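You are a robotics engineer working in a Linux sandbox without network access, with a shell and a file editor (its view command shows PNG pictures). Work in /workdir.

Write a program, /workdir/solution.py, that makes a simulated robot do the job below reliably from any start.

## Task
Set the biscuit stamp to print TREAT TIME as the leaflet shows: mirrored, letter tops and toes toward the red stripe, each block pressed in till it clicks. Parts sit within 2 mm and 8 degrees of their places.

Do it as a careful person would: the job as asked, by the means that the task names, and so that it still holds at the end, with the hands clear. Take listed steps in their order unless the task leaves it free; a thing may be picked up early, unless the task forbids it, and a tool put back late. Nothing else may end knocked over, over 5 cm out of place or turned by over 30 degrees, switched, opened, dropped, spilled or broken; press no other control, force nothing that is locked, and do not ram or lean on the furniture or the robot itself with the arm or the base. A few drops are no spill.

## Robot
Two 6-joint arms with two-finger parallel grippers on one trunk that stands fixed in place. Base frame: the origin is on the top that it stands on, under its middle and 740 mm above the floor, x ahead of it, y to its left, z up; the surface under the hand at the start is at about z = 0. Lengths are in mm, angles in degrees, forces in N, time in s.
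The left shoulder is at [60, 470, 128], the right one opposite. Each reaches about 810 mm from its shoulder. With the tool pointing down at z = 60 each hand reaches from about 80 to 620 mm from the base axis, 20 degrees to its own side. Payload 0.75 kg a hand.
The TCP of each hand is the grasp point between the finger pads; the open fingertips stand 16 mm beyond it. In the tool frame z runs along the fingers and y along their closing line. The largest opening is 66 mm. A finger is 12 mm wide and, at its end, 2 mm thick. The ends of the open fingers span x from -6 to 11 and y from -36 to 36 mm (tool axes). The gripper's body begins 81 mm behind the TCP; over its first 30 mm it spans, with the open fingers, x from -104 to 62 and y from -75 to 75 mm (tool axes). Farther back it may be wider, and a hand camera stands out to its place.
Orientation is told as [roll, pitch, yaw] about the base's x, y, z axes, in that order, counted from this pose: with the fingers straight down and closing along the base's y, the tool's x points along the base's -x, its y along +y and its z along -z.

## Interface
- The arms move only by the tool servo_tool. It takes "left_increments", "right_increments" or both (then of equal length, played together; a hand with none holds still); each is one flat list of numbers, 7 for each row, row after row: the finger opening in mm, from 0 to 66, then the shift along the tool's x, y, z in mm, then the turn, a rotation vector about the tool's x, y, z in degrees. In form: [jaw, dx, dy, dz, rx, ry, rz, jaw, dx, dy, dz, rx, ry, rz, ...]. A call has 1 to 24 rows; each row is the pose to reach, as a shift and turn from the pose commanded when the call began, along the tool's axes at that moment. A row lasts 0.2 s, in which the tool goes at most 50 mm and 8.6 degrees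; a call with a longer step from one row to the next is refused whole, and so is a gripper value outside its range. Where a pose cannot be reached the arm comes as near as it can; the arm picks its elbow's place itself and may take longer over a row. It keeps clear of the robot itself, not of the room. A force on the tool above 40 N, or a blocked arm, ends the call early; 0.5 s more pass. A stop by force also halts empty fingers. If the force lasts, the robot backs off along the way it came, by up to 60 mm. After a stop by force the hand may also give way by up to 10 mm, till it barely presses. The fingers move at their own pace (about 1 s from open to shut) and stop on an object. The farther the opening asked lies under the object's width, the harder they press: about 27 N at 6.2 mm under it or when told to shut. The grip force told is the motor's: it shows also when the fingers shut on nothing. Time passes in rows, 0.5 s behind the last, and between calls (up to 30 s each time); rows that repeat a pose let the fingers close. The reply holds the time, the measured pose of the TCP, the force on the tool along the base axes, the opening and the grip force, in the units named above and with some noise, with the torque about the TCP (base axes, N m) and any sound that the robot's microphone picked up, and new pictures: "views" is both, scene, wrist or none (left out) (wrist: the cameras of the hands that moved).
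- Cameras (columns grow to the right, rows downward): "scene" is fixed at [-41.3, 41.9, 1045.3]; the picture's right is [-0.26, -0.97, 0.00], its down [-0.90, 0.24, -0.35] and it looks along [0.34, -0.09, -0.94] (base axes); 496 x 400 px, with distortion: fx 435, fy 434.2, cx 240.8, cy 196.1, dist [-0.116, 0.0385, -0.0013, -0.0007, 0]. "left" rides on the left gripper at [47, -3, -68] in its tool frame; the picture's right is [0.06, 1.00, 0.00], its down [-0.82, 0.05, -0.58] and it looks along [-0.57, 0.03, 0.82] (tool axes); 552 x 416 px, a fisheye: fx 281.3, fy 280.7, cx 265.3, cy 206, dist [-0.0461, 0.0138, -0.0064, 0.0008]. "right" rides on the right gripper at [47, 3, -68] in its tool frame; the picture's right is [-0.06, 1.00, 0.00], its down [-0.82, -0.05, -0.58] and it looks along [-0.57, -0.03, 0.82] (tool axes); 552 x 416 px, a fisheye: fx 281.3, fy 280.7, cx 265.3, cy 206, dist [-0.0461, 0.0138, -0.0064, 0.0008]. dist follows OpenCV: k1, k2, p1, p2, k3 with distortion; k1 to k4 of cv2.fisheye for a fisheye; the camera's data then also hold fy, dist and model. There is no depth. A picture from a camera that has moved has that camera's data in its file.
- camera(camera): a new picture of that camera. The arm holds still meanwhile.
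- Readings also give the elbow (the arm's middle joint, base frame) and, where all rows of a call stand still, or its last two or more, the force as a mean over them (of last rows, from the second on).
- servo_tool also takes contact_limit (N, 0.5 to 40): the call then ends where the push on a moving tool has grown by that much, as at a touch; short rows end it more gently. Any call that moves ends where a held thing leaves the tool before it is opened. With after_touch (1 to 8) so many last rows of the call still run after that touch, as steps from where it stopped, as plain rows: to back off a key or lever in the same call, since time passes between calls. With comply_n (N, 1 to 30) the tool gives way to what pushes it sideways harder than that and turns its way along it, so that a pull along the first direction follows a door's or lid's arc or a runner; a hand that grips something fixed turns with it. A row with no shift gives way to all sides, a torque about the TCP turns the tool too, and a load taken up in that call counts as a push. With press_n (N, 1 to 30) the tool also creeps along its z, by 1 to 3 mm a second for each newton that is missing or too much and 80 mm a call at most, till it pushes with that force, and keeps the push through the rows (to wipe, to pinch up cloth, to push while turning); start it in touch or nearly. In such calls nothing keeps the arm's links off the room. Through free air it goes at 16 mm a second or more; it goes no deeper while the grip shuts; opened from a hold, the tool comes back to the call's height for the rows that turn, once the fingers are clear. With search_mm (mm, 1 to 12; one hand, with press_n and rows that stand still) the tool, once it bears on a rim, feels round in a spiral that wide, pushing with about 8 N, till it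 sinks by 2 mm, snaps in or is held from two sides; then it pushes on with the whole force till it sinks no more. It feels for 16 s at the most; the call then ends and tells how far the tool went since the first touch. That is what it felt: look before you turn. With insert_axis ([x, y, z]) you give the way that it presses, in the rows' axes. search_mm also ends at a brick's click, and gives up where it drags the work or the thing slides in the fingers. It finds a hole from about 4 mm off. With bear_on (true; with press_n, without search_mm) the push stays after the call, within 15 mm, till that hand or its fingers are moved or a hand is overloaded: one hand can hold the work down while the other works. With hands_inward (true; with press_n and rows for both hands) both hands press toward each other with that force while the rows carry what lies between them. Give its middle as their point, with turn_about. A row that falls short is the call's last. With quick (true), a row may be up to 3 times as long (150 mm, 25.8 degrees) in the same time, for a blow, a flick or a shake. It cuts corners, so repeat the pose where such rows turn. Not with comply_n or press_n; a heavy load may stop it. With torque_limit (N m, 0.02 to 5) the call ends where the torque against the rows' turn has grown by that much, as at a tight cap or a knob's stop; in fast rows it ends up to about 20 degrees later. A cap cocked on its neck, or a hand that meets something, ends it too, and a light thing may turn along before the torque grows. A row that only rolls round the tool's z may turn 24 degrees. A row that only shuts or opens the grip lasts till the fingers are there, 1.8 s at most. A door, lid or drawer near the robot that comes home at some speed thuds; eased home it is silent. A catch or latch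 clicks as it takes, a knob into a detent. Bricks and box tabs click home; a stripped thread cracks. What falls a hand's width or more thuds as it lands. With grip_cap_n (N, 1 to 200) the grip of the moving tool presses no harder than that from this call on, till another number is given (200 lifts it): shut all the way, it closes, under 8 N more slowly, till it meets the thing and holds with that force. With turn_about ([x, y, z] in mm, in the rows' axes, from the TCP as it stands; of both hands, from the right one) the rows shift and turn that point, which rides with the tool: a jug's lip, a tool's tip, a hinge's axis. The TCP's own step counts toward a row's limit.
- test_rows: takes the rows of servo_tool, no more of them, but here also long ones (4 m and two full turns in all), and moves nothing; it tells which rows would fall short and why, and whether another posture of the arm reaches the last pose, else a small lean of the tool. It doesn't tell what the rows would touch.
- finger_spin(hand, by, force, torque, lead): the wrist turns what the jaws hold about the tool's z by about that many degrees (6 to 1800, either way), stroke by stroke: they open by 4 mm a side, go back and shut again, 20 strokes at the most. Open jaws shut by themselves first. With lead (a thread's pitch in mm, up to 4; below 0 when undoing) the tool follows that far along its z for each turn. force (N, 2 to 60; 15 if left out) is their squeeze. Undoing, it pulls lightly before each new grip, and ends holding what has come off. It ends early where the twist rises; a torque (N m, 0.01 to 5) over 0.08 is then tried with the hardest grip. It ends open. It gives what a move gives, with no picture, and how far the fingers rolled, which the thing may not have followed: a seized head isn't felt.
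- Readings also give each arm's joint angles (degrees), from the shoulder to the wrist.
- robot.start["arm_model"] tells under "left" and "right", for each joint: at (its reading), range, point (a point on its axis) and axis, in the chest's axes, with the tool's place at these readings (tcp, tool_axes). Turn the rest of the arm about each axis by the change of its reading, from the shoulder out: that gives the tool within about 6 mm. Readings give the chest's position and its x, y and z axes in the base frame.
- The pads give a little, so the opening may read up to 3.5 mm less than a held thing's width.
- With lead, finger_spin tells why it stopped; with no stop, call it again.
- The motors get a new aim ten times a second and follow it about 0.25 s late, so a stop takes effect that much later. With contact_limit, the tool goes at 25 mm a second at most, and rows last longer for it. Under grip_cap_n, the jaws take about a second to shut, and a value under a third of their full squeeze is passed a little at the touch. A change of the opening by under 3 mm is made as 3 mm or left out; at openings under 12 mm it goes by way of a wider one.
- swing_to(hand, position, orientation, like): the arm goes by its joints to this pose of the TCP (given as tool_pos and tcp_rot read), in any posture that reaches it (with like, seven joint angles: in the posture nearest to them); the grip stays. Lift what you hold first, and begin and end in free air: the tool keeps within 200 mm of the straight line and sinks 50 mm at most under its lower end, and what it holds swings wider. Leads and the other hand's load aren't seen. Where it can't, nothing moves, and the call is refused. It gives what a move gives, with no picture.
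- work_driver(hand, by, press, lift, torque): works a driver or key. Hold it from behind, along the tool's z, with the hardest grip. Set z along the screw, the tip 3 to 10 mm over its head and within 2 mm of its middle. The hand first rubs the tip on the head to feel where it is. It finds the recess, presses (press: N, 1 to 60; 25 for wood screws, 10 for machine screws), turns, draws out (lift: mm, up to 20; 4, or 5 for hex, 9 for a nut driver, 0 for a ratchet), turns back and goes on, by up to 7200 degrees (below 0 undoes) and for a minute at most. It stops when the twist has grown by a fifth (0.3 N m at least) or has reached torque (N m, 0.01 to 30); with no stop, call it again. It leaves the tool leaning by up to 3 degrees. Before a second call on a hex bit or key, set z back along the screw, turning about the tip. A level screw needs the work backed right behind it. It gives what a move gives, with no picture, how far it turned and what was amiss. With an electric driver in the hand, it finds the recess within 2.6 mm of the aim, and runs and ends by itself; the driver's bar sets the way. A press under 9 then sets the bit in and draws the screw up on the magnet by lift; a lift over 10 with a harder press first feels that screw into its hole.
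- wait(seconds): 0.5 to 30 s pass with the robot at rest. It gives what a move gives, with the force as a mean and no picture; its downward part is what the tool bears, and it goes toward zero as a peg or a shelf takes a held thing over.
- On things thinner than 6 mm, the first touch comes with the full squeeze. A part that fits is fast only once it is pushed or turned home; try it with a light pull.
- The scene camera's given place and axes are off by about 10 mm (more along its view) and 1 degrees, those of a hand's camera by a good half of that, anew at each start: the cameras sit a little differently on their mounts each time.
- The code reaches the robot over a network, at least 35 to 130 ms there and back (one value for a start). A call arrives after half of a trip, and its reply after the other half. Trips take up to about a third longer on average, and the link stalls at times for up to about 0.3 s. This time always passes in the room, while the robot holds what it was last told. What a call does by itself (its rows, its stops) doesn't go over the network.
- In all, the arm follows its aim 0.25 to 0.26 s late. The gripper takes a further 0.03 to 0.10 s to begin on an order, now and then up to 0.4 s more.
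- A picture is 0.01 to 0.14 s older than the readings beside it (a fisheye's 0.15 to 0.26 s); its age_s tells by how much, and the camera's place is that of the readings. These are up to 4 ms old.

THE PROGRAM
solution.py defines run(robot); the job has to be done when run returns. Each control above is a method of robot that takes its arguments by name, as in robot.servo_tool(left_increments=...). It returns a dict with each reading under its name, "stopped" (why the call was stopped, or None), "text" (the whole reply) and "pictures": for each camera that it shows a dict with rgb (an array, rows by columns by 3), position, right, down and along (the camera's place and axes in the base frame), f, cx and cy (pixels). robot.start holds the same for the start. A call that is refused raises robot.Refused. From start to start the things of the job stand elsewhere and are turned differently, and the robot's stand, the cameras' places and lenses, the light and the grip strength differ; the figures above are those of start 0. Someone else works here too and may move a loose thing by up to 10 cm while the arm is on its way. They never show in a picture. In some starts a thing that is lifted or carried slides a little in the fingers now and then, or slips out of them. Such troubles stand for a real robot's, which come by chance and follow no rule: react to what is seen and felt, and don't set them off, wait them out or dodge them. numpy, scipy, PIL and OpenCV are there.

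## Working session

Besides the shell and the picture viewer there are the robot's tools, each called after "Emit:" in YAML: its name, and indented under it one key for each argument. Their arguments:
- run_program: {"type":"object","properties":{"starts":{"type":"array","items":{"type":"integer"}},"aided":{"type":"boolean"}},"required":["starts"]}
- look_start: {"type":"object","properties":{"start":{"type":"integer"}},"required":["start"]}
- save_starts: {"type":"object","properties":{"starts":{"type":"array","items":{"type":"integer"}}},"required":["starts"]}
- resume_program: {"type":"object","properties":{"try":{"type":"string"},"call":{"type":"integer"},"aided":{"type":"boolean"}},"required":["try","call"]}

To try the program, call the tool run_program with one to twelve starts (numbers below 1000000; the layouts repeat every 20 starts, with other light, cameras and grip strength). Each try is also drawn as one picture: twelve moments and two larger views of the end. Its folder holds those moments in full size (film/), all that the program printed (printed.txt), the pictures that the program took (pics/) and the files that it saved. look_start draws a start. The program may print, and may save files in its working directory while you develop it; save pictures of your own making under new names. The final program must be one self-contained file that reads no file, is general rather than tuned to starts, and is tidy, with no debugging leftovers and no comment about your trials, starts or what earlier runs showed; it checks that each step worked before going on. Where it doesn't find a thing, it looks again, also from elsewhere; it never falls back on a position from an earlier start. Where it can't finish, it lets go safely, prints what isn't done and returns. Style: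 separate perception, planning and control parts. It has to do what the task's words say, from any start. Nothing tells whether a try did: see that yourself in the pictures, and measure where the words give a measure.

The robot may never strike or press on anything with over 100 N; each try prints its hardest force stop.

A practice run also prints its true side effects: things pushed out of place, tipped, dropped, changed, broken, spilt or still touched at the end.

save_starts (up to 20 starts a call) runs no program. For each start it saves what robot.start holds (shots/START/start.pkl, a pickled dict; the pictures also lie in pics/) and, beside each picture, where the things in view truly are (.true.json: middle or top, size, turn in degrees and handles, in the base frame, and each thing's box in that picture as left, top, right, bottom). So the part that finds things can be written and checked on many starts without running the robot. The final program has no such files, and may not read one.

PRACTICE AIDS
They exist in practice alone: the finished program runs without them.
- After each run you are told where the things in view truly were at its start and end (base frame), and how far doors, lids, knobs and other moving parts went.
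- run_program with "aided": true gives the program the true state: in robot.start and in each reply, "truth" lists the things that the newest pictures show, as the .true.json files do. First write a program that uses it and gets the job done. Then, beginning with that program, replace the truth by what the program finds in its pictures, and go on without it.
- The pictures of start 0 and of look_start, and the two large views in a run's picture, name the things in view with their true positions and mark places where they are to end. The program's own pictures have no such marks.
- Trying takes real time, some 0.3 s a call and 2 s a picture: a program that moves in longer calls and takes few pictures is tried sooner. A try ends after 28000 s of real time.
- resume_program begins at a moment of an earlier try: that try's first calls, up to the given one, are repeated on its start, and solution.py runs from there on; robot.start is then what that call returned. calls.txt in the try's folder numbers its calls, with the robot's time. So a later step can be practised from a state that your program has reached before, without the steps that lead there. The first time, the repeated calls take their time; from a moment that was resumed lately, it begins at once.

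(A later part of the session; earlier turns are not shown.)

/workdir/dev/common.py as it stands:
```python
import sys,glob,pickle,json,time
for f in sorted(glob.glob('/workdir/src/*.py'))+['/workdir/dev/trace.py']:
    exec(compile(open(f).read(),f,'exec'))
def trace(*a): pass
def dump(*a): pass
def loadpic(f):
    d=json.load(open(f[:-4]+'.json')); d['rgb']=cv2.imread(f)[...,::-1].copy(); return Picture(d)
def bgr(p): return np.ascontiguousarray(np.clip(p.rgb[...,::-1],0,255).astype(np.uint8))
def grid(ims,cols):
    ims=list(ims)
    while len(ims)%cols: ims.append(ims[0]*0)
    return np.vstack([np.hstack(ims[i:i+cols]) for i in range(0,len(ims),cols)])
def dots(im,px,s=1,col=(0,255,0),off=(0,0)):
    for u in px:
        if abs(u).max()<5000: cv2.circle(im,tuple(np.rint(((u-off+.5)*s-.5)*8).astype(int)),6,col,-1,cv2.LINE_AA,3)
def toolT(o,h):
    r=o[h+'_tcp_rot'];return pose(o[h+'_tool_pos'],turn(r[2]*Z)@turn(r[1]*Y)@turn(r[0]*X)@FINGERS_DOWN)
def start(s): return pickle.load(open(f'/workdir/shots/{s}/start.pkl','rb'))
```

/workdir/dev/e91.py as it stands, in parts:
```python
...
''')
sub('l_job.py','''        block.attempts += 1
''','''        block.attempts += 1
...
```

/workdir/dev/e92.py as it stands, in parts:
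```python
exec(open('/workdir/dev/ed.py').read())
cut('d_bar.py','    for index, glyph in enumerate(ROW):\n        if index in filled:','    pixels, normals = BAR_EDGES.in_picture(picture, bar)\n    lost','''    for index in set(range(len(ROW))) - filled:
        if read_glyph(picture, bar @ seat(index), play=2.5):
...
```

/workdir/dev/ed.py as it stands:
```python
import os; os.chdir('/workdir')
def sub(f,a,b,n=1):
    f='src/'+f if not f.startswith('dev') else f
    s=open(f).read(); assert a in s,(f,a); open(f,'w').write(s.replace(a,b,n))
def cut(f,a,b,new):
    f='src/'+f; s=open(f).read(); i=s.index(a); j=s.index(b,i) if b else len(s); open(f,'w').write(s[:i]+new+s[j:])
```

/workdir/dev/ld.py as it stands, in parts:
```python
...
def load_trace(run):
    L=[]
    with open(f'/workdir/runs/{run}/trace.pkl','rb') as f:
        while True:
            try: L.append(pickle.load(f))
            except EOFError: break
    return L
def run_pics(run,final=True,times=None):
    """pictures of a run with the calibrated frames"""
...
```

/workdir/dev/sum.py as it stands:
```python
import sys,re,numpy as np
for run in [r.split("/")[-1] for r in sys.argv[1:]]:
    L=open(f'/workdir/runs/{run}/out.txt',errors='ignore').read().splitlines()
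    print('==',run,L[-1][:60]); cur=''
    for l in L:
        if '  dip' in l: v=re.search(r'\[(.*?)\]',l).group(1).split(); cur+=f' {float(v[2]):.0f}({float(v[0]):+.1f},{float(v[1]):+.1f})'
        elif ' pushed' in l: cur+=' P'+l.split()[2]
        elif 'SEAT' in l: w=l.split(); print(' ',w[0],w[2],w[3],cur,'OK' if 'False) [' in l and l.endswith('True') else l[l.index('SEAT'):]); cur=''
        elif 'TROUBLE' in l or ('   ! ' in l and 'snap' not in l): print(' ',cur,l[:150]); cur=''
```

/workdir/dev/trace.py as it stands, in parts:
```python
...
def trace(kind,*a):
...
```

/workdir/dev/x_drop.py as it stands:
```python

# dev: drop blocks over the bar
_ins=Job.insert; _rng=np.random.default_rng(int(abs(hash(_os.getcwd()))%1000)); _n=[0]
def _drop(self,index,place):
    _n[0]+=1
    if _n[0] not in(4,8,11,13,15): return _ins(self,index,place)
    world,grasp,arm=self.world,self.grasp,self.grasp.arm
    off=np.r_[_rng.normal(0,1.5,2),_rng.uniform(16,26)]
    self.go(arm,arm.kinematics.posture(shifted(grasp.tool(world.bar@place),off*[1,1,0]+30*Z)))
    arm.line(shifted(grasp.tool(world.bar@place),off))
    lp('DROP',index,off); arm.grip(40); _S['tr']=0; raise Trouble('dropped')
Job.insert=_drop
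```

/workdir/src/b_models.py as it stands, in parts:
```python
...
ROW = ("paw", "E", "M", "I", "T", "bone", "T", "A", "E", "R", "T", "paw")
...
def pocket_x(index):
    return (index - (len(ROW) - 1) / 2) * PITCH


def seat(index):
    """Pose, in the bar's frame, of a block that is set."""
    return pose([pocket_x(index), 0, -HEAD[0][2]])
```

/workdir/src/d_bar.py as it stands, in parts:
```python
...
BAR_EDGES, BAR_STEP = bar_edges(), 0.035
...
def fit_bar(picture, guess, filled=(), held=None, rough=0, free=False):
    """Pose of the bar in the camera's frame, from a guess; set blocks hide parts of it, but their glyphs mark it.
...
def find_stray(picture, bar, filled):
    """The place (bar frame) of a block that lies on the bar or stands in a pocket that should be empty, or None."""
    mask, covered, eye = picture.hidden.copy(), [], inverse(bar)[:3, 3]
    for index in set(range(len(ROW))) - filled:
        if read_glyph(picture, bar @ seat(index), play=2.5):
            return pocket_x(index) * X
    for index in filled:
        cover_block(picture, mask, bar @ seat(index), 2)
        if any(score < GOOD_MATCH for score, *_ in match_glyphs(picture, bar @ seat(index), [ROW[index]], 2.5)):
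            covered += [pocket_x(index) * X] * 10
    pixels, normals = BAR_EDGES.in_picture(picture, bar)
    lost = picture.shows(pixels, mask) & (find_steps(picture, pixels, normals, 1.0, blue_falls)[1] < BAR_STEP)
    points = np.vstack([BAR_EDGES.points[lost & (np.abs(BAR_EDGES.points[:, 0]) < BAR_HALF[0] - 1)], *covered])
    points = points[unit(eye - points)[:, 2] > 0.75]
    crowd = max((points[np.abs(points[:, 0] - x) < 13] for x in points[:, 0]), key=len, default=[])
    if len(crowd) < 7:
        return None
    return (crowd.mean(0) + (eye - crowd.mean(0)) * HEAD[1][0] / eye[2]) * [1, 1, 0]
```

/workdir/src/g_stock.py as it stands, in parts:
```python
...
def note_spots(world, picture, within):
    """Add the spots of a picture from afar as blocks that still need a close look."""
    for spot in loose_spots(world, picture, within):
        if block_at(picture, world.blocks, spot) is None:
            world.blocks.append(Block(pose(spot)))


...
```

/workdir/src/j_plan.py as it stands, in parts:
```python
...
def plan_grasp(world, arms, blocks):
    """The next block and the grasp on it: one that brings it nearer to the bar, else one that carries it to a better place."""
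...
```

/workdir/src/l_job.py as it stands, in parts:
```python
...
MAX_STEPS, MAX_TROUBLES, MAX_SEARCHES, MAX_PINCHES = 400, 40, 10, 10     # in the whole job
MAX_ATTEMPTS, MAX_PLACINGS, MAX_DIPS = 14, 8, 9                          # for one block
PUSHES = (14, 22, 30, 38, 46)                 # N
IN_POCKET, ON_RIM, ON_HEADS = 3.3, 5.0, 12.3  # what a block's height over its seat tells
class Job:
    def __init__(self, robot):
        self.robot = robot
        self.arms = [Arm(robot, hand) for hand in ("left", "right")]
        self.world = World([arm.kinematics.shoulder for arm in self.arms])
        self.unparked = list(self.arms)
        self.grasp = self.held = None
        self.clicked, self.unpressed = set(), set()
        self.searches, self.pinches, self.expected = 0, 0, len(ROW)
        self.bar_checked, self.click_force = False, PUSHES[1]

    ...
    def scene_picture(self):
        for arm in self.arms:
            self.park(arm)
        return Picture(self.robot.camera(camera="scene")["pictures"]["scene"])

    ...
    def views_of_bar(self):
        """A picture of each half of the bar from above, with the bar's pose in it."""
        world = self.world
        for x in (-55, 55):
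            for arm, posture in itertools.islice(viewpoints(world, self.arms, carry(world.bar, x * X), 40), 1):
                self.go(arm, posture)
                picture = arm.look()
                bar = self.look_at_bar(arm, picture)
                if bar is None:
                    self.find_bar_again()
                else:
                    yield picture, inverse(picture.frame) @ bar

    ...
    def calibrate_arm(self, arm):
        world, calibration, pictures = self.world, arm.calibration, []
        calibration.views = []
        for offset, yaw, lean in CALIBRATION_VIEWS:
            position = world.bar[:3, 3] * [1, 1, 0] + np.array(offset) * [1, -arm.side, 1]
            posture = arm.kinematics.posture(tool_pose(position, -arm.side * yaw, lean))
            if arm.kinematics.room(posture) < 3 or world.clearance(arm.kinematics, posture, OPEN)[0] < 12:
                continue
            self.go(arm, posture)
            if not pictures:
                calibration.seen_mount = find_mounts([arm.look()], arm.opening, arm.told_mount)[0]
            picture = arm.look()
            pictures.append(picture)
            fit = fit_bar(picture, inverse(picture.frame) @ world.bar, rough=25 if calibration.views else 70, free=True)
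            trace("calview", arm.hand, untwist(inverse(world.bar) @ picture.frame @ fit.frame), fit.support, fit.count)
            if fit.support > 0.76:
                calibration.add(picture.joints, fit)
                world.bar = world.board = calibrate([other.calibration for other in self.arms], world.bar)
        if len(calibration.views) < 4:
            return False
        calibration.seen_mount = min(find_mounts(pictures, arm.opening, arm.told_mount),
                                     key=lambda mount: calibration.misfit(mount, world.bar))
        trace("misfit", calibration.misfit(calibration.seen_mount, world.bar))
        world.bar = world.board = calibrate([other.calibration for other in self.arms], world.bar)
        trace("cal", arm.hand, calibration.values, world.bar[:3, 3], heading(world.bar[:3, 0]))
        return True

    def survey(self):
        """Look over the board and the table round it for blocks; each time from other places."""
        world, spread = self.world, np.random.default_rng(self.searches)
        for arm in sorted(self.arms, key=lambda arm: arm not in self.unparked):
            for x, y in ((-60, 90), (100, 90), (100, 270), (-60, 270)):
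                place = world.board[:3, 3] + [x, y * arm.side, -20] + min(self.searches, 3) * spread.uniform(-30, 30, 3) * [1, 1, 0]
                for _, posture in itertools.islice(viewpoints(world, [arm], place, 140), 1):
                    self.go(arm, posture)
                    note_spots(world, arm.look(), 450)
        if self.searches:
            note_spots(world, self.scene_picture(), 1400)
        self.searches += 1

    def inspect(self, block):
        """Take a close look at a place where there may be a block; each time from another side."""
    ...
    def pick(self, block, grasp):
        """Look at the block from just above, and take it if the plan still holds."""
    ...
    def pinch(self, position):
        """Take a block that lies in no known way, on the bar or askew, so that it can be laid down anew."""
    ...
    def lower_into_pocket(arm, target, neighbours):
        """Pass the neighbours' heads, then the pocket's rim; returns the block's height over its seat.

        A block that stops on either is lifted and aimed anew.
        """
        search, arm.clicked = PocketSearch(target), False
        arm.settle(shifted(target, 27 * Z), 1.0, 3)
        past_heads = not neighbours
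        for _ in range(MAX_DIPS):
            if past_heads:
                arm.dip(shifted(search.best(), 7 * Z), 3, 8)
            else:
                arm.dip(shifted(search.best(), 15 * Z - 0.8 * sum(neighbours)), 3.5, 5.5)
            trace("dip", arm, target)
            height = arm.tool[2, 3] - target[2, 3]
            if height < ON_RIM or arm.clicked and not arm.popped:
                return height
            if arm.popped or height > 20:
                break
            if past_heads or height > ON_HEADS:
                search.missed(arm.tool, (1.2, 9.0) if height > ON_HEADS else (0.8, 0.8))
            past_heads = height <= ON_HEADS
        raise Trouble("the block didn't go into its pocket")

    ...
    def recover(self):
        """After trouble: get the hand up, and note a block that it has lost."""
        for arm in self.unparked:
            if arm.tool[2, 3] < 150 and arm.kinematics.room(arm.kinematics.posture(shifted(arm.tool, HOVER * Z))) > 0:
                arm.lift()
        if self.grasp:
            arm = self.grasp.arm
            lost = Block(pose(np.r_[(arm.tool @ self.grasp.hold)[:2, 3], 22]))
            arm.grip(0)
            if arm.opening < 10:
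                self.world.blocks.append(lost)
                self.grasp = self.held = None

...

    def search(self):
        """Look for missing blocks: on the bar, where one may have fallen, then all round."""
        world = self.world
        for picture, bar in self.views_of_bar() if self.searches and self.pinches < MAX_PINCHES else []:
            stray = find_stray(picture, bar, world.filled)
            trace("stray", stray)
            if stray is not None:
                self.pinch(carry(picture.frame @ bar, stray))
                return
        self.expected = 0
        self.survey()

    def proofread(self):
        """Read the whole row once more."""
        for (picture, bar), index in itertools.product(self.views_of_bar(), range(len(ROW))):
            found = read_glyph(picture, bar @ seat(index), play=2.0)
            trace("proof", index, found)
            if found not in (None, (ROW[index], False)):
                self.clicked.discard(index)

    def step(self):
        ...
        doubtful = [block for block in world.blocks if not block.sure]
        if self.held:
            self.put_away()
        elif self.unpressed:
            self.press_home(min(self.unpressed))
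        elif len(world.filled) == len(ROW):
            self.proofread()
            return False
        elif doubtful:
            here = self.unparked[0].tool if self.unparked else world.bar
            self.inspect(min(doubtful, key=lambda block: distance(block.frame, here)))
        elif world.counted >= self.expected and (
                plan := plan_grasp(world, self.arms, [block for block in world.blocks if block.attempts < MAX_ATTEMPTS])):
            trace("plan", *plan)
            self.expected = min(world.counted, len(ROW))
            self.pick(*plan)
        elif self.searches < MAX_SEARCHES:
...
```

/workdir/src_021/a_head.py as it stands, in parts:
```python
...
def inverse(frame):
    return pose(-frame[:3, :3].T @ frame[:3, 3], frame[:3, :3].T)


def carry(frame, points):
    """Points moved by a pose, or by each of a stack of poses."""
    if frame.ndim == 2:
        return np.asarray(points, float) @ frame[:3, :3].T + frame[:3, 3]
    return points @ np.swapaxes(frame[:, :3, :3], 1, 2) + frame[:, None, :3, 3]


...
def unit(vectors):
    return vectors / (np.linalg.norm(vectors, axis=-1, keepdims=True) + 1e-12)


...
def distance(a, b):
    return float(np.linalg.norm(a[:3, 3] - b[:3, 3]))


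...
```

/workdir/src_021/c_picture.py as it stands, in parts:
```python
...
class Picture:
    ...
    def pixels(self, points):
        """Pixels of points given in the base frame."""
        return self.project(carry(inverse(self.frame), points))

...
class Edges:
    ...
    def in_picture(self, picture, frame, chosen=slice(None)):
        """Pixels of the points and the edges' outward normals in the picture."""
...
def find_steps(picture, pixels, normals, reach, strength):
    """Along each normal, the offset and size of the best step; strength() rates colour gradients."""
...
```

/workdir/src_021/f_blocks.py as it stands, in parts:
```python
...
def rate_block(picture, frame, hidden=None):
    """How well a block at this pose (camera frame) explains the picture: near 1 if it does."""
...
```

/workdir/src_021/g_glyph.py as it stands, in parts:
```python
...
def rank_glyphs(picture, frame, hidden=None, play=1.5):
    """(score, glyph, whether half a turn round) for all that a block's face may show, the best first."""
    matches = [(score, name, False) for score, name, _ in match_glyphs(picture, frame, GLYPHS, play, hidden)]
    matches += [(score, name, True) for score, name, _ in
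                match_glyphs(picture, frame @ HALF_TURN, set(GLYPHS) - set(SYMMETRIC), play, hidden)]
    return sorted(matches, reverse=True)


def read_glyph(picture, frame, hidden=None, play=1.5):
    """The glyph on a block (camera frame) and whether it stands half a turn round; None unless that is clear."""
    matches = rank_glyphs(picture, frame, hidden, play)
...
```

Emit:
run_program:
  starts: [14,3]

```text
start 14: the program ran to its end; ended at 1456 s after 956 calls; force stops 0; side effects: none; picture: runs/026_start14/film.png
truly, at the start (base frame, mm): type block middle [344.0, -111.0, 21.0], turned 34.0 degrees; type block middle [418.0, 20.0, 21.0], turned 50.0 degrees; type block middle [422.0, -299.0, 21.0], turned 108.0 degrees; type block middle [400.0, 152.0, 21.0], turned 0.0 degrees; type block middle [191.0, 247.0, 21.0], turned -62.0 degrees; type block middle [207.0, 77.0, 21.0], turned -79.0 degrees; type block middle [221.0, 27.0, 21.0], turned 113.0 degrees; type block middle [228.0, -151.0, 21.0], turned -125.0 degrees; type block middle [331.0, -318.0, 21.0], turned 151.0 degrees; type block middle [353.0, 39.0, 21.0], turned -123.0 degrees; type block middle [357.0, -29.0, 21.0], turned -60.0 degrees; type block middle [362.0, 88.0, 21.0], turned 127.0 degrees; stamp bar middle [283.0, -20.0, 28.0], turned -90.0 degrees; stamp parts board middle [335.0, -20.0, 10.0], turned -90.0 degrees; stamp leaflet middle [640.0, -200.0, 133.0], turned -82.0 degrees; carton leaflet middle [681.0, 310.0, 133.0], turned 90.0 degrees
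truly, at the end (base frame, mm): type block middle [284.0, -120.0, 49.0], turned -89.0 degrees; type block middle [283.0, 60.0, 49.0], turned -90.0 degrees; type block middle [283.0, 42.0, 49.0], turned -90.0 degrees; type block middle [283.0, 24.0, 49.0], turned 90.0 degrees; type block middle [283.0, -102.0, 49.0], turned -89.0 degrees; type block middle [283.0, -12.0, 49.0], turned -90.0 degrees; type block middle [283.0, -30.0, 49.0], turned -90.0 degrees; type block middle [283.0, -48.0, 49.0], turned -90.0 degrees; type block middle [283.0, -66.0, 49.0], turned -90.0 degrees; type block middle [283.0, -84.0, 49.0], turned -90.0 degrees; type block middle [283.0, 6.0, 49.0], turned -90.0 degrees; type block middle [282.0, 78.0, 49.0], turned -90.0 degrees
Trying again: dropped.
Trying again: the fingers didn't close on the block.
Trying again: the fingers didn't close on the block.
Trying again: the fingers didn't close on the block.
Trying again: dropped.
Trying again: dropped.
Trying again: dropped.
Trying again: dropped.
The stamp is set.

start 3: the program ran to its end; ended at 1783 s after 1129 calls; force stops 0; side effects: none; picture: runs/026_start3/film.png
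truly, at the start (base frame, mm): type block middle [334.0, 22.0, 21.0], turned 130.0 degrees; type block middle [415.0, 197.0, 21.0], turned 53.0 degrees; type block middle [296.0, -278.0, 21.0], turned -16.0 degrees; type block middle [381.0, -108.0, 21.0], turned 22.0 degrees; type block middle [255.0, 178.0, 21.0], turned 11.0 degrees; type block middle [188.0, -295.0, 21.0], turned 83.0 degrees; type block middle [153.0, 140.0, 12.0], turned -155.0 degrees; type block middle [248.0, -309.0, 21.0], turned 157.0 degrees; type block middle [405.0, -326.0, 21.0], turned -76.0 degrees; type block middle [408.0, -11.0, 21.0], turned -27.0 degrees; type block middle [426.0, -67.0, 21.0], turned 65.0 degrees; type block middle [454.0, 107.0, 21.0], turned 176.0 degrees; stamp bar middle [283.0, -20.0, 28.0], turned -90.0 degrees; stamp parts board middle [335.0, -20.0, 10.0], turned -90.0 degrees; stamp leaflet middle [659.0, -140.0, 133.0], turned -83.0 degrees; carton leaflet middle [681.0, 310.0, 133.0], turned 90.0 degrees
truly, at the end (base frame, mm): type block middle [282.0, -118.0, 49.0], turned -90.0 degrees; type block middle [282.0, 62.0, 49.0], turned -90.0 degrees; type block middle [282.0, 44.0, 49.0], turned -90.0 degrees; type block middle [282.0, 26.0, 49.0], turned 90.0 degrees; type block middle [282.0, -28.0, 49.0], turned -90.0 degrees; type block middle [282.0, -10.0, 49.0], turned 90.0 degrees; type block middle [282.0, 8.0, 49.0], turned -90.0 degrees; type block middle [282.0, -46.0, 49.0], turned -90.0 degrees; type block middle [282.0, -64.0, 49.0], turned -90.0 degrees; type block middle [282.0, -82.0, 49.0], turned -90.0 degrees; type block middle [282.0, -100.0, 49.0], turned -90.0 degrees; type block middle [282.0, 80.0, 49.0], turned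 -90.0 degrees
Trying again: the fingers didn't close on the block.
Trying again: dropped.
Trying again: the fingers didn't close on the block.
Trying again: dropped.
Trying again: the fingers didn't close on the block.
Trying again: dropped.
Trying again: dropped.
Trying again: dropped.
Trying again: the block didn't go into its pocket.
Trying again: the block didn't go into its pocket.
Trying again: the block didn't go into its pocket.
Trying again: the block didn't go into its pocket.
Trying again: the block didn't go into its pocket.
Trying again: the block didn't go into its pocket.
Trying again: the block didn't go into its pocket.
The stamp is set.
```

```bash
cd /workdir; for s in 14 3; do echo == $s; grep -a -B7 "TROUBLE the fingers didn't close" runs/026_start$s/out.txt | grep -a "PINCH\|PLAN\|stray\| at \|TROUBLE" | cut -c1-130; done; python dev/sum.py 026_start3 | cut -c1-260
```

```text
== 14
377 TROUBLE dropped
391 stray [9. 0. 0.]
391 PINCH left [288.86 -22.43  42.78] [288.95 -25.93  62.78]
398   at [-0.2   1.15 -0.37] 0.85 F [ 3.7 -9.   0.8] op 0.0 22.6
399 TROUBLE the fingers didn't close on the block
403 stray [9. 0. 0.]
403 PINCH left [289.   -22.56  42.85] [289.09 -26.05  62.85]
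413   at [-0.71  0.94 -0.59] 0.48 F [-2.4  6.8 -3.2] op 0.0 25.3
414 TROUBLE the fingers didn't close on the block
418 stray [9. 0. 0.]
418 PINCH left [288.93 -22.49  42.74] [289.02 -25.99  62.74]
426   at [-0.56  0.52  0.19] 0.36 F [ 3.  -5.5 -0.2] op 0.0 25.0
427 TROUBLE the fingers didn't close on the block
== 3
208 stray [9. 0. 0.]
208 PINCH left [286.43 -31.41  42.86] [286.43 -34.91  62.86]
218   at [-0.3   0.18  0.17] 0.19 F [ 1.5 -3.5 -0.5] op 0.0 21.4
219 TROUBLE the fingers didn't close on the block
438 TROUBLE dropped
444 stray [27.  0.  0.]
444 PINCH right [286.27 -49.92  42.98] [286.28 -46.42  62.98]
460   at [ 0.24 -0.15  0.23] 0.19 F [ 0.2 -0.3 -0.4] op 0.0 19.6
462 TROUBLE the fingers didn't close on the block
878 PINCH right [ 187.35 -331.31   12.  ] [ 187.35 -334.81   32.  ]
886   at [-0.1   0.63  0.38] 0.28 F [ 2.9  2.  -0.7] op 0.0 22.5
887 TROUBLE the fingers didn't close on the block
== 026_start3 1780 proof 11 ('paw', False)
  191 8 E  2(-0.0,-0.4) P14 OK
   219 TROUBLE the fingers didn't close on the block
  343 11 paw  2(-0.2,-0.5) P14 OK
  397 1 E  2(+0.5,-0.2) P14 OK
   438 TROUBLE dropped
   462 TROUBLE the fingers didn't close on the block
  567 7 A  7(+0.4,+0.3) 2(+0.3,+0.9) P14 P22 OK
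  625 2 M  9(-1.6,-1.1) 2(-0.0,-0.6) P14 P22 OK
  720 9 R  9(-1.6,-0.9) 2(+0.1,-0.3) P14 OK
   770 TROUBLE dropped
   887 TROUBLE the fingers didn't close on the block
  960 5 bone  6(+0.9,+0.6) 2(+0.3,-0.4) P14 OK
  1039 4 T  8(+1.1,-0.6) 6(-0.0,-0.4) 2(+0.6,+0.1) P14 OK
   1115 TROUBLE dropped
  1176 0 paw  9(-1.8,-0.6) 2(-0.1,+0.5) P14 OK
   1246 TROUBLE dropped
  1305 3 I  7(+0.7,-0.2) 2(+0.3,+0.1) P14 P22 OK
   1362 TROUBLE dropped
   28(-1.5,+0.3) 1446 TROUBLE the block didn't go into its pocket
   27(-0.8,-0.2) 1474 TROUBLE the block didn't go into its pocket
   26(-1.6,-1.0) 1499 TROUBLE the block didn't go into its pocket
   27(-0.6,-1.2) 1537 TROUBLE the block didn't go into its pocket
   27(+0.0,-0.4) 1567 TROUBLE the block didn't go into its pocket
   26(+0.7,-0.2) 1607 TROUBLE the block didn't go into its pocket
  1658 6 T  26(-0.7,-1.7) SEAT 6 T None [(0.71, 'bone', 0), (0.52, 'T', 0)] clicked True
   22(-1.2,-0.4) 1716 TROUBLE the block didn't go into its pocket
  1763 10 T  7(-0.7,-0.7) 2(+0.1,-0.0) P14 OK
```

```bash
cd /workdir && awk '$1>=1360 && $1<=1410' runs/026_start3/out.txt | cut -c1-120 | grep -av "identify\|glyph" | head -30; python - <<'EOF'
exec(open('/workdir/dev/ld.py').read())
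ims=[]
for run,ts in(('026_start14',(391,)),('026_start3',(208,444,1372))):
  P=run_pics(run,times=[t+d for t in ts for d in(-2,0,2,4,6,8)]); S=[d for k,d in load_trace(run) if k=='state']
  for t in ts:
    p=min(P,key=lambda p:abs(p.call['reply']['t']-t)); w=[s for s in S if s['t']<t-1][-1]['world']
    f=fit_bar(p,inverse(p.frame)@w['bar'],w['filled']).frame
    for i in set(range(12))-w['filled']:
        m=rank_glyphs(p,f@seat(i),None,2.5)
        if m and m[0][0]>.6: print(t,i,round(m[0][0],2),m[0][1],'steep',unit(inverse(f@seat(i))[:3,3])[2].round(2),'rate',round(rate_block(p,f@seat(i)),2))
    ims.append(bgr(p))
cv2.imwrite('v/a.png',grid(ims,2))
EOF
```

```text
1361 DROP 6 [ 0.97  1.23 17.06]
1362 TROUBLE dropped
1362 -- 10 set 0 sure 0 unsure held cpu 74
1376 -- 10 set 0 sure 1 unsure  cpu 75
1378 -- 10 set 1 sure 0 unsure  cpu 76
1378 PLAN right on edge None [224.92 -54.63  25.07] width 17.0 lean 0 yaw -16 att 0 cramped 0
1383   refit [224.8  -53.79  26.22] moved [-0.12  0.84  1.15] 0.3 rating 0.98 0.98
1387   at [0.17 0.33 0.09] 0.35 F [ 0.5  0.5 -0.7] op 32.9 0.1
1388   at [ 0.04 -0.01  0.14] 0.45 F [-0.5 -2.5 -1. ] op 16.1 31.0
1389 -- 10 set 0 sure 0 unsure held cpu 77
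1390   held [ 1.69 -0.26 16.58] moved [-1.85 -0.26  3.44] [-0.02  5.57  0.21] rating 1.41 0.82
1390  SETDOWN on edge [201.93 -42.25  24.  ] lean -6 yaw 0 onward True cost 1023.36
1393   held [ 1.76 -0.2  16.39] moved [ 0.07  0.06 -0.2 ] [ 0.07 -0.76  0.1 ] rating 1.48 0.8
1396   at [-0.13  0.12  0.86] 0.14 F [-0.6  0.2  3.3] op 16.1 31.2
1398 -- 10 set 1 sure 0 unsure  cpu 77
1398 PLAN right on edge None [201.72 -42.03  24.  ] width 17.0 lean 32 yaw 0 att 1 cramped 0
1402   refit [201.61 -41.5   24.5 ] moved [-0.11  0.53  0.5 ] 0.83 rating 0.97 1.0
1405   at [ 0.27 -0.04  0.61] 0.15 F [0.4 1.7 2.1] op 33.1 0.1
1406   at [ 0.02 -0.22  0.2 ] 0.12 F [-1.6 -1.9 -0.9] op 16.1 31.5
1407 -- 10 set 0 sure 0 unsure held cpu 77
1408   held [ 3.38  0.16 14.44] moved [-0.02  0.16  1.26] [-0.58  2.93  1.4 ] rating 1.93 0.98
1408  SETDOWN upright [201.89 -22.25  26.5 ] lean -48 yaw -40 onward True cost 69.95
391 4 0.71 bone steep 0.8 rate -1.07
391 5 0.72 I steep 0.75 rate -1.17
391 6 0.88 I steep 0.71 rate -1.23
208 2 0.61 M steep 0.89 rate -1.34
208 3 0.63 M steep 0.84 rate -0.7
208 4 0.7 bone steep 0.8 rate -1.09
208 5 0.7 bone steep 0.75 rate -1.11
208 6 0.78 I steep 0.71 rate -1.17
444 3 0.61 M steep 0.85 rate -0.8
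444 6 0.74 I steep 0.72 rate -1.15
444 7 0.76 bone steep 0.69 rate -1.17
1372 6 0.85 T steep 0.75 rate -0.62
```

View /workdir/v/a.png

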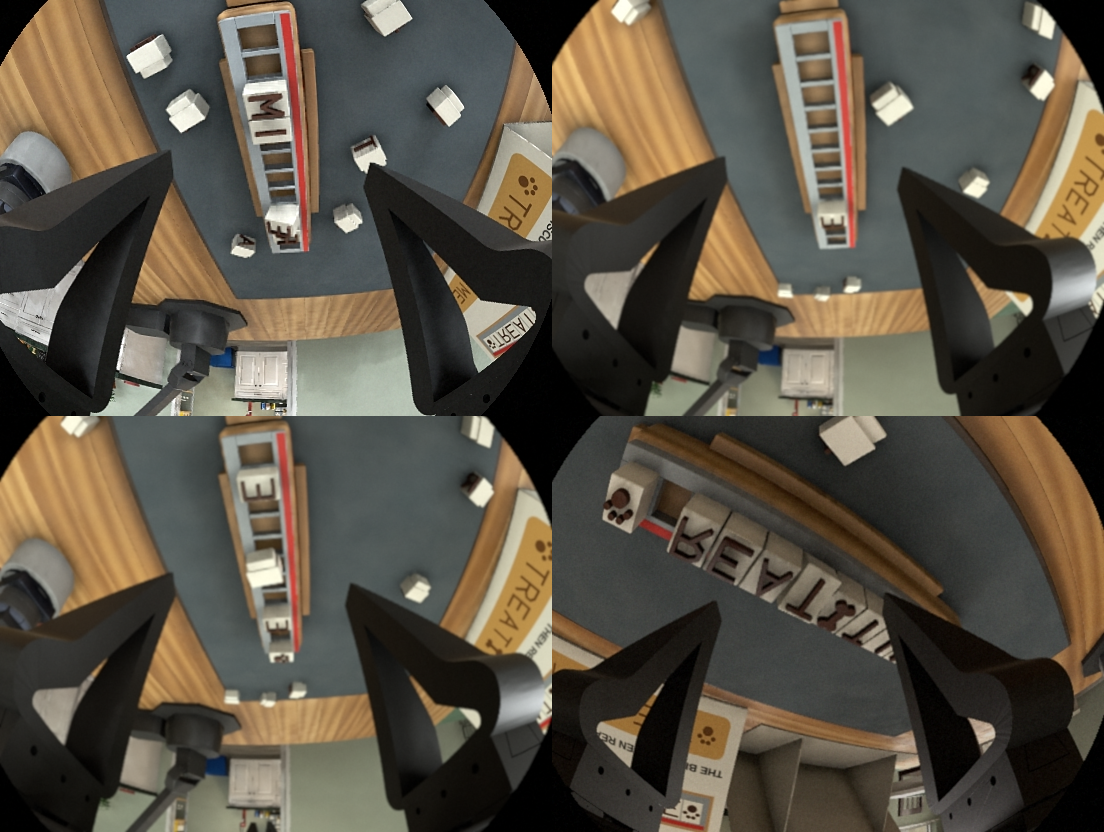

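```bash
cd /workdir && cat > dev/e93.py <<'EOF'
exec(open('/workdir/dev/ed.py').read())
sub('d_bar.py','        if read_glyph(picture, bar @ seat(index), play=2.5):','        if unit(eye - pocket_x(index) * X)[2] > 0.83 and read_glyph(picture, bar @ seat(index), play=2.5):')
sub('l_job.py','''        """A picture of each half of the bar from above, with the bar's pose in it."""
        world = self.world
        for x in (-55, 55):''','''        """A picture of each part of the bar from above, with the bar's pose in it."""
        world = self.world
        for x in (-72, 0, 72):''')
sub('l_job.py','''        self.searches, self.pinches, self.expected = 0, 0, len(ROW)
        self.bar_checked, self.click_force = False, PUSHES[1]''','''        self.searches, self.pinches, self.click_force = 0, 0, PUSHES[1]
        self.bar_clear, self.bar_refound = True, False''')
s=open('src/l_job.py').read().replace('self.bar_checked','self.bar_refound'); open('src/l_job.py','w').write(s)
cut('l_job.py','    def search(self):','    def proofread(self):','''    def clear_bar(self):
        """See that no block has fallen onto the bar; take it off if one has."""
        for picture, bar in self.views_of_bar() if self.pinches < MAX_PINCHES else []:
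            stray = find_stray(picture, bar, self.world.filled)
            trace("stray", stray)
            if stray is not None:
                self.pinch(carry(picture.frame @ bar, stray))
                return
        self.bar_clear = True

''')
cut('l_job.py','        elif doubtful:','        else:\n            return False\n        return True','''        elif not self.bar_clear:
            self.clear_bar()
        elif doubtful:
            here = self.unparked[0].tool if self.unparked else world.bar
            self.inspect(min(doubtful, key=lambda block: distance(block.frame, here)))
        elif plan := plan_grasp(world, self.arms, [block for block in world.blocks if block.attempts < MAX_ATTEMPTS]):
            trace("plan", *plan)
            self.pick(*plan)
        elif self.searches < MAX_SEARCHES:
            self.survey()
''')
sub('l_job.py','''        world, spread = self.world, np.random.default_rng(self.searches)
''','''        world, earlier, spread = self.world, self.searches, np.random.default_rng(self.searches)
        self.searches, self.bar_clear = earlier + 1, not earlier
''')
sub('l_job.py','min(self.searches, 3) * spread','min(earlier, 3) * spread')
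sub('l_job.py','''        if self.searches:
            note_spots(world, self.scene_picture(), 1400)
        self.searches += 1
''','''        if earlier:
            note_spots(world, self.scene_picture(), 1400)
''')
sub('l_job.py','''        """After trouble: get the hand up, and note a block that it has lost."""
''','''        """After trouble: get the hand up, and note a block that it has lost."""
        self.bar_clear = False
''')
sub('l_job.py','if height < ON_RIM or arm.clicked and not arm.popped:','if height < ON_RIM or height < ON_HEADS and arm.clicked and not arm.popped:')
EOF
python dev/e93.py; grep -n "expected\|counted" src/*.py; sed -i 's/if _n\[0\] not in(4,8,11,13,15)/if _n[0] not in(5,9,12,14)/' dev/x_drop.py; ./b.sh dev/x_drop.py
```

```text
src/c_picture.py:154:            expected = picture.project(carry(frame, point))
src/c_picture.py:155:            points, pixels, normals = np.vstack([points, point]), np.vstack([pixels, expected]), np.vstack([normals, normal])
src/c_picture.py:156:            offset, found = np.r_[offset, (pixel - expected) @ normal], np.r_[found, MARK_WEIGHT]
src/i_paths.py:5:# Sections through a finger (z, x from, x to, y from, y to; y counted from its pad) and boxes of the hand's body.
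src/i_paths.py:36:    def counted(self):
src/l_job.py:168:            if len(block.views) > 2 and world.inside_board(block.position) > -15 and world.counted < len(ROW):
```

Emit:
run_program:
  starts: [3,71,9]

```text
start 3: the program ran to its end; ended at 1657 s after 1029 calls; force stops 0; side effects: none; picture: runs/027_start3/film.png
truly, at the start (base frame, mm): type block middle [334.0, 22.0, 21.0], turned 130.0 degrees; type block middle [415.0, 197.0, 21.0], turned 53.0 degrees; type block middle [296.0, -278.0, 21.0], turned -16.0 degrees; type block middle [381.0, -108.0, 21.0], turned 22.0 degrees; type block middle [255.0, 178.0, 21.0], turned 11.0 degrees; type block middle [188.0, -295.0, 21.0], turned 83.0 degrees; type block middle [153.0, 140.0, 12.0], turned -155.0 degrees; type block middle [248.0, -309.0, 21.0], turned 157.0 degrees; type block middle [405.0, -326.0, 21.0], turned -76.0 degrees; type block middle [408.0, -11.0, 21.0], turned -27.0 degrees; type block middle [426.0, -67.0, 21.0], turned 65.0 degrees; type block middle [454.0, 107.0, 21.0], turned 176.0 degrees; stamp bar middle [283.0, -20.0, 28.0], turned -90.0 degrees; stamp parts board middle [335.0, -20.0, 10.0], turned -90.0 degrees; stamp leaflet middle [659.0, -140.0, 133.0], turned -83.0 degrees; carton leaflet middle [681.0, 310.0, 133.0], turned 90.0 degrees
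truly, at the end (base frame, mm): type block middle [283.0, -120.0, 49.0], turned -90.0 degrees; type block middle [283.0, 60.0, 49.0], turned -90.0 degrees; type block middle [283.0, 42.0, 49.0], turned -90.0 degrees; type block middle [283.0, 24.0, 49.0], turned -90.0 degrees; type block middle [283.0, -30.0, 49.0], turned -90.0 degrees; type block middle [283.0, -12.0, 49.0], turned 90.0 degrees; type block middle [283.0, -102.0, 49.0], turned -90.0 degrees; type block middle [283.0, -48.0, 49.0], turned -90.0 degrees; type block middle [283.0, -66.0, 49.0], turned -90.0 degrees; type block middle [283.0, -84.0, 49.0], turned -90.0 degrees; type block middle [283.0, 6.0, 49.0], turned -90.0 degrees; type block middle [283.0, 78.0, 49.0], turned -90.0 degrees
Trying again: dropped.
Trying again: the block met something on its way down.
Trying again: dropped.
Trying again: the block didn't go into its pocket.
Trying again: dropped.
Trying again: dropped.
Trying again: the block didn't go into its pocket.
The stamp is set.

start 71: the program ran to its end; ended at 1315 s after 849 calls; force stops 0; side effects: none; picture: runs/027_start71/film.png
truly, at the start (base frame, mm): type block middle [366.0, -168.0, 21.0], turned 57.0 degrees; type block middle [367.0, -51.0, 21.0], turned 92.0 degrees; type block middle [245.0, -259.0, 21.0], turned 104.0 degrees; type block middle [400.0, 56.0, 21.0], turned -166.0 degrees; type block middle [103.0, 218.0, 12.0], turned -167.0 degrees; type block middle [149.0, -226.0, 21.0], turned 148.0 degrees; type block middle [162.0, 108.0, 21.0], turned 82.0 degrees; type block middle [140.0, -86.0, 21.0], turned 101.0 degrees; type block middle [364.0, -228.0, 21.0], turned -174.0 degrees; type block middle [261.0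, -131.0, 21.0], turned 155.0 degrees; type block middle [381.0, -100.0, 21.0], turned -64.0 degrees; type block middle [383.0, 132.0, 21.0], turned -143.0 degrees; stamp bar middle [233.0, 30.0, 28.0], turned -90.0 degrees; stamp parts board middle [285.0, 30.0, 10.0], turned -90.0 degrees; stamp leaflet middle [605.0, -126.0, 133.0], turned -95.0 degrees; carton leaflet middle [631.0, 360.0, 133.0], turned 90.0 degrees
truly, at the end (base frame, mm): type block middle [233.0, -68.0, 49.0], turned -90.0 degrees; type block middle [233.0, -14.0, 49.0], turned -89.0 degrees; type block middle [232.0, 94.0, 49.0], turned -90.0 degrees; type block middle [232.0, 76.0, 49.0], turned -90.0 degrees; type block middle [232.0, 22.0, 49.0], turned -90.0 degrees; type block middle [232.0, 40.0, 49.0], turned 90.0 degrees; type block middle [232.0, 58.0, 49.0], turned -89.0 degrees; type block middle [233.0, 4.0, 49.0], turned -90.0 degrees; type block middle [232.0, 112.0, 49.0], turned -90.0 degrees; type block middle [233.0, -32.0, 49.0], turned -90.0 degrees; type block middle [233.0, -50.0, 49.0], turned -90.0 degrees; type block middle [232.0, 130.0, 49.0], turned -90.0 degrees
Trying again: dropped.
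Trying again: dropped.
Trying again: dropped.
Trying again: dropped.
The stamp is set.

start 9: the program ran to its end; ended at 1587 s after 1006 calls; force stops 2, the hardest at 41 N; side effects: none; picture: runs/027_start9/film.png
truly, at the start (base frame, mm): type block middle [315.0, -144.0, 21.0], turned 49.0 degrees; type block middle [324.0, 26.0, 21.0], turned -166.0 degrees; type block middle [257.0, -384.0, 21.0], turned -75.0 degrees; type block middle [402.0, 4.0, 21.0], turned -80.0 degrees; type block middle [182.0, 115.0, 21.0], turned 72.0 degrees; type block middle [186.0, -407.0, 12.0], turned -93.0 degrees; type block middle [151.0, 172.0, 21.0], turned -125.0 degrees; type block middle [182.0, 61.0, 21.0], turned -2.0 degrees; type block middle [317.0, -345.0, 21.0], turned -127.0 degrees; type block middle [306.0, -19.0, 21.0], turned -56.0 degrees; type block middle [358.0, -119.0, 21.0], turned 134.0 degrees; type block middle [383.0, -56.0, 21.0], turned -110.0 degrees; stamp bar middle [233.0, -70.0, 28.0], turned -90.0 degrees; stamp parts board middle [285.0, -70.0, 10.0], turned -90.0 degrees; stamp leaflet middle [578.0, -274.0, 133.0], turned -92.0 degrees; carton leaflet middle [631.0, 260.0, 133.0], turned 90.0 degrees
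truly, at the end (base frame, mm): type block middle [233.0, -170.0, 49.0], turned -89.0 degrees; type block middle [232.0, 10.0, 49.0], turned -89.0 degrees; type block middle [232.0, -8.0, 49.0], turned -90.0 degrees; type block middle [232.0, -26.0, 49.0], turned -90.0 degrees; type block middle [232.0, -80.0, 49.0], turned -90.0 degrees; type block middle [232.0, -62.0, 49.0], turned -89.0 degrees; type block middle [232.0, -44.0, 49.0], turned -90.0 degrees; type block middle [232.0, -98.0, 49.0], turned -90.0 degrees; type block middle [233.0, -116.0, 49.0], turned -89.0 degrees; type block middle [233.0, -134.0, 49.0], turned -89.0 degrees; type block middle [233.0, -152.0, 49.0], turned -90.0 degrees; type block middle [232.0, 28.0, 49.0], turned -90.0 degrees; stamp leaflet middle [578.0, -274.0, 133.0], turned -92.0 degrees; stamp bar middle [232.0, -71.0, 28.0], turned -90.0 degrees
Trying again: the fingers didn't close on the block.
Trying again: dropped.
Trying again: the block didn't go into its pocket.
Trying again: dropped.
Trying again: dropped.
Trying again: the stamp bar wasn't found again.
Trying again: the fingers didn't close on the block.
Trying again: the fingers didn't close on the block.
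Trying again: dropped.
The stamp is set.
```

```bash
cd /workdir; grep -a "DROP\|PINCH\|stray \[\|laid\|TROUBLE\|   ! [a-zA-Z]* .*force\|   ! force" runs/027_start9/out.txt | cut -c1-150; grep -a "   !" runs/027_start9/out.txt | grep -av "None" | cut -c1-200; python dev/sum.py 027_start9 027_start3 | cut -c1-200 | grep -a "TROUBLE the block\|==" 
```

```text
124 PINCH left [155.72  43.83  12.  ] [159.22  43.77  32.  ]
136 TROUBLE the fingers didn't close on the block
467 DROP 8 [ 2.24 -0.77 21.45]
468 TROUBLE dropped
475 stray [45.  0.  0.]
475 PINCH right [ 236.94 -120.5    43.33] [ 237.01 -117.     63.33]
491 laid [ 153.2  -107.16   38.3 ] [-1.  -3.9 12.7]
607 TROUBLE the block didn't go into its pocket
646    ! stopped in row 4 (left hand): the force on the tool passed its limit at 41 N (the readings are from after the stop); the commanded pose is no
666    ! stopped in row 4 (right hand): the force on the tool passed its limit at 41 N (the readings are from after the stop); the commanded pose is n
787 DROP 0 [-1.23 -0.58 20.33]
788 TROUBLE dropped
1028 DROP 11 [ 0.59 -2.11 16.02]
1029 TROUBLE dropped
1105 TROUBLE the stamp bar wasn't found again
1110 stray [-98.86  -1.95   0.  ]
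1110 PINCH left [238.21  23.73  42.88] [238.25  27.23  62.88]
1140 laid [334.51  42.3   32.  ] [0.7 0.2 9.3]
1146 stray [-50.59 -21.11   0.  ]
1146 PINCH right [217.06 -24.74  42.6 ] [213.56 -24.69  62.6 ]
1166 TROUBLE the fingers didn't close on the block
1172 stray [99.59  0.98  0.  ]
1172 PINCH right [ 236.95 -174.11   43.58] [ 236.9  -177.61   63.58]
1196 laid [ 331.16 -178.67   30.48] [-1.8 -2.  15.3]
1202 stray [-15.41 -22.37   0.  ]
1202 PINCH left [216.59 -59.45  43.41] [213.09 -59.4   63.41]
1222 TROUBLE the fingers didn't close on the block
1326 DROP 0 [ 2.57 -0.07 24.23]
1327 TROUBLE dropped
1332 stray [-99.  -0.  -0.]
1332 PINCH right [238.81  22.48  43.2 ] [238.89  28.97  63.2 ]
1359 laid [337.2    7.93  35.06] [-0.7 -2.5  3.8]
== 027_start9 1584 proof 11 ('paw', False)
   7(-1.0,+1.7) 607 TROUBLE the block didn't go into its pocket
== 027_start3 1653 proof 11 ('paw', False)
   492 TROUBLE the block met something on its way down
   22(-3.4,-0.1) 882 TROUBLE the block didn't go into its pocket
   14(+0.1,-0.1) 15(-0.7,+0.3) 13(+0.7,+0.1) 15(-1.2,+0.0) 15(+0.8,+0.7) 15(+2.0,+0.4) 21(-3.0,+0.4) 1562 TROUBLE the block didn't go into its pocket
```

```bash
cd /workdir && awk '$1>=585 && $1<=680' runs/027_start9/out.txt | cut -c1-150 | grep -av "identify\|glyph\|^[0-9]* --"; echo; awk '$1>=1029 && $1<=1112' runs/027_start9/out.txt | cut -c1-150 | grep -av "identify\|glyph"; awk '$1>=105 && $1<=136' runs/027_start9/out.txt | cut -c1-120 | tail -12
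```

```text
587   at [-0.02 -0.33 -1.63] 0.14 F [-3.2  9.8 -1.4] op 23.0 27.2
588   dip [1.02 0.43 7.7 ] F [-3.7  6.7 -0.2] clicked False
592   at [0.43 0.04 0.02] 0.28 F [ 2.2 -8.1  0.7] op 23.0 26.8
594   dip [ 1.41 -0.09  5.96] F [-2.6  6.   5.7] clicked False
599   at [ 1.89  1.56 -0.35] 1.25 F [ 3.  -2.9  0.4] op 23.0 27.0
600   dip [-0.03  1.28  6.11] F [-3.7 13.   5.2] clicked False
605   at [0.86 0.61 0.74] 0.59 F [-4.3 18.6 -0.6] op 23.0 27.3
607    ! None pop 
607   dip [-0.99  1.71  6.68] F [-5.4 20.3 10.5] clicked False
607 TROUBLE the block didn't go into its pocket
608    ! None snap 
610   mark [-0.21 -0.01]
610   held [ 2.51 -0.77 13.99] moved [0.21 0.1  0.13] [-0.01  1.    0.01] rating 1.39 0.9
610  SETDOWN upright [153.33 -73.14  26.5 ] lean -2 yaw -100 onward True cost 43.14
613   mark [0.19 0.36]
613   held [ 2.56 -0.76 13.88] moved [ 0.05  0.   -0.11] [ 0.11  0.08 -0.05] rating 1.97 1.0
616   at [ 1.76 -0.03 -0.66] 0.41 F [ 1.2 -2.7  2.7] op 23.0 26.7
622   bar [-0.05  0.28  0.09  0.19  0.06 -0.04] 0.62 101 marks (4, 0) rating 88
622 SEAT 2 M ('M', False) [(0.96, 'M', 0), (0.69, 'M', 1)] clicked False
628 pushed 14 [ 3.1 -4.1 18. ] [238.85 -16.27  76.36] False
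629 pushed 22 [ 1.7 -4.  28.9] [238.81 -16.04  76.26] False
630 pushed 30 [-1.4  1.5 35.3] [238.99 -15.92  76.57] False
635   bar [-0.36 -0.16 -0.26  0.48  0.12 -0.01] 0.86 100 marks (5, 0) rating 144
635 SEAT 4 T ('T', False) [(0.99, 'T', 0), (0.83, 'I', 0)] clicked False
643 pushed 14 [-1.3  5.  15.7] [238.43 -50.14  76.32] False
645 pushed 22 [ 2.2 -5.4 30.4] [238.52 -50.06  76.3 ] False
646    ! stopped in row 4 (left hand): the force on the tool passed its limit at 41 N (the readings are from after the stop); the commanded pose is no
646 pushed 30 [ 1.4 -4.6  1.3] [238.39 -50.48  76.34] False
658   bar [-0.37  0.82  0.12  0.2  -0.06  0.16] 0.71 107 marks (4, 0) rating 112
658 SEAT 6 T ('T', False) [(0.97, 'T', 0), (0.83, 'I', 0)] clicked False
663 pushed 14 [ 0.4 -0.1 17.5] [237.74 -81.55  76.89] False
664 pushed 22 [ 0.4  1.7 27.8] [237.7  -81.75  76.82] False
666    ! stopped in row 4 (right hand): the force on the tool passed its limit at 41 N (the readings are from after the stop); the commanded pose is n
666 pushed 30 [-0.2 -1.  -0.1] [237.36 -81.75  77.11] False
670   bar [ 0.31  0.04  0.06  0.09 -0.24  0.15] 0.71 108 marks (5, 0) rating 123
670 SEAT 8 E ('E', False) [(0.96, 'E', 0), (0.53, 'R', 0)] clicked False
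678 pushed 14 [ 0.2  0.7 20.3] [ 237.4  -115.78   76.86] False
680 pushed 22 [ 0.3  0.6 35. ] [ 237.41 -115.84   76.71] False

1029 TROUBLE dropped
1029 -- 8 set 2 sure 0 unsure held cpu 60
1036   bar [-0.74  1.14  0.53  0.02  0.02 -0.12] 0.23 31 marks (8, 0) rating 22
1038   bar [-0.26  0.59  0.52 -0.24  0.15 -0.14] 0.39 52 marks (8, 0) rating 68
1105 TROUBLE the stamp bar wasn't found again
1105 -- 8 set 2 sure 1 unsure  cpu 82
1110   bar [-0.11  1.3  -0.29 -0.03  0.1  -0.07] 0.36 43 marks (7, 0) rating 49
1110 stray [-98.86  -1.95   0.  ]
1110 PINCH left [238.21  23.73  42.88] [238.25  27.23  62.88]
112   identify [31.86 88.84] inverted [16.66 90.23 10.75] -0.61 whole False
112 -- 0 set 3 sure 10 unsure  cpu 14
114   identify [152.25  58.41] flat [156.56  61.9   20.48] -0.99 whole True
114 -- 0 set 3 sure 10 unsure  cpu 14
118   identify [60.72 26.33] flat [38.62 17.21  8.24] -0.3 whole False
118   identify [155.72  43.83] inverted [160.7   47.54  22.19] -0.6 whole True
118 -- 0 set 3 sure 10 unsure  cpu 15
124   identify [157.12  77.38] flat [153.83  84.4    8.5 ] -0.72 whole False
124 PINCH left [155.72  43.83  12.  ] [159.22  43.77  32.  ]
135   at [ 0.34 -1.35  0.65] 0.19 F [ 0.1 -0.2 -0.5] op 0.0 21.3
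136 TROUBLE the fingers didn't close on the block
136 -- 0 set 3 sure 9 unsure  cpu 16
```

```bash
cd /workdir && python - <<'EOF'
exec(open('/workdir/dev/ld.py').read())
ims=[]; run='027_start9'; ts=(1036,1038,1146,118)
P=run_pics(run,times=ts); S=[d for k,d in load_trace(run) if k=='state']
for t in ts:
    p=min(P,key=lambda p:abs(p.call['reply']['t']-t)); w=[s for s in S if s['t']<t-1][-1]['world']
    f=fit_bar(p,inverse(p.frame)@w['bar'],w['filled']).frame; im=bgr(p)
    px,n=BAR_EDGES.in_picture(p,f); _,size=find_steps(p,px,n,1.,blue_falls)
    if t>200: dots(im,px[size<.035],col=(0,0,255)); dots(im,px[size>=.035])
    else: cv2.circle(im,tuple(np.rint(p.pixels(np.array([155.7,43.8,22]))).astype(int)),14,(0,255,0),1)
    ims.append(im)
cv2.imwrite('v/a.png',grid(ims,2))
EOF
```

```text
(no output)
```

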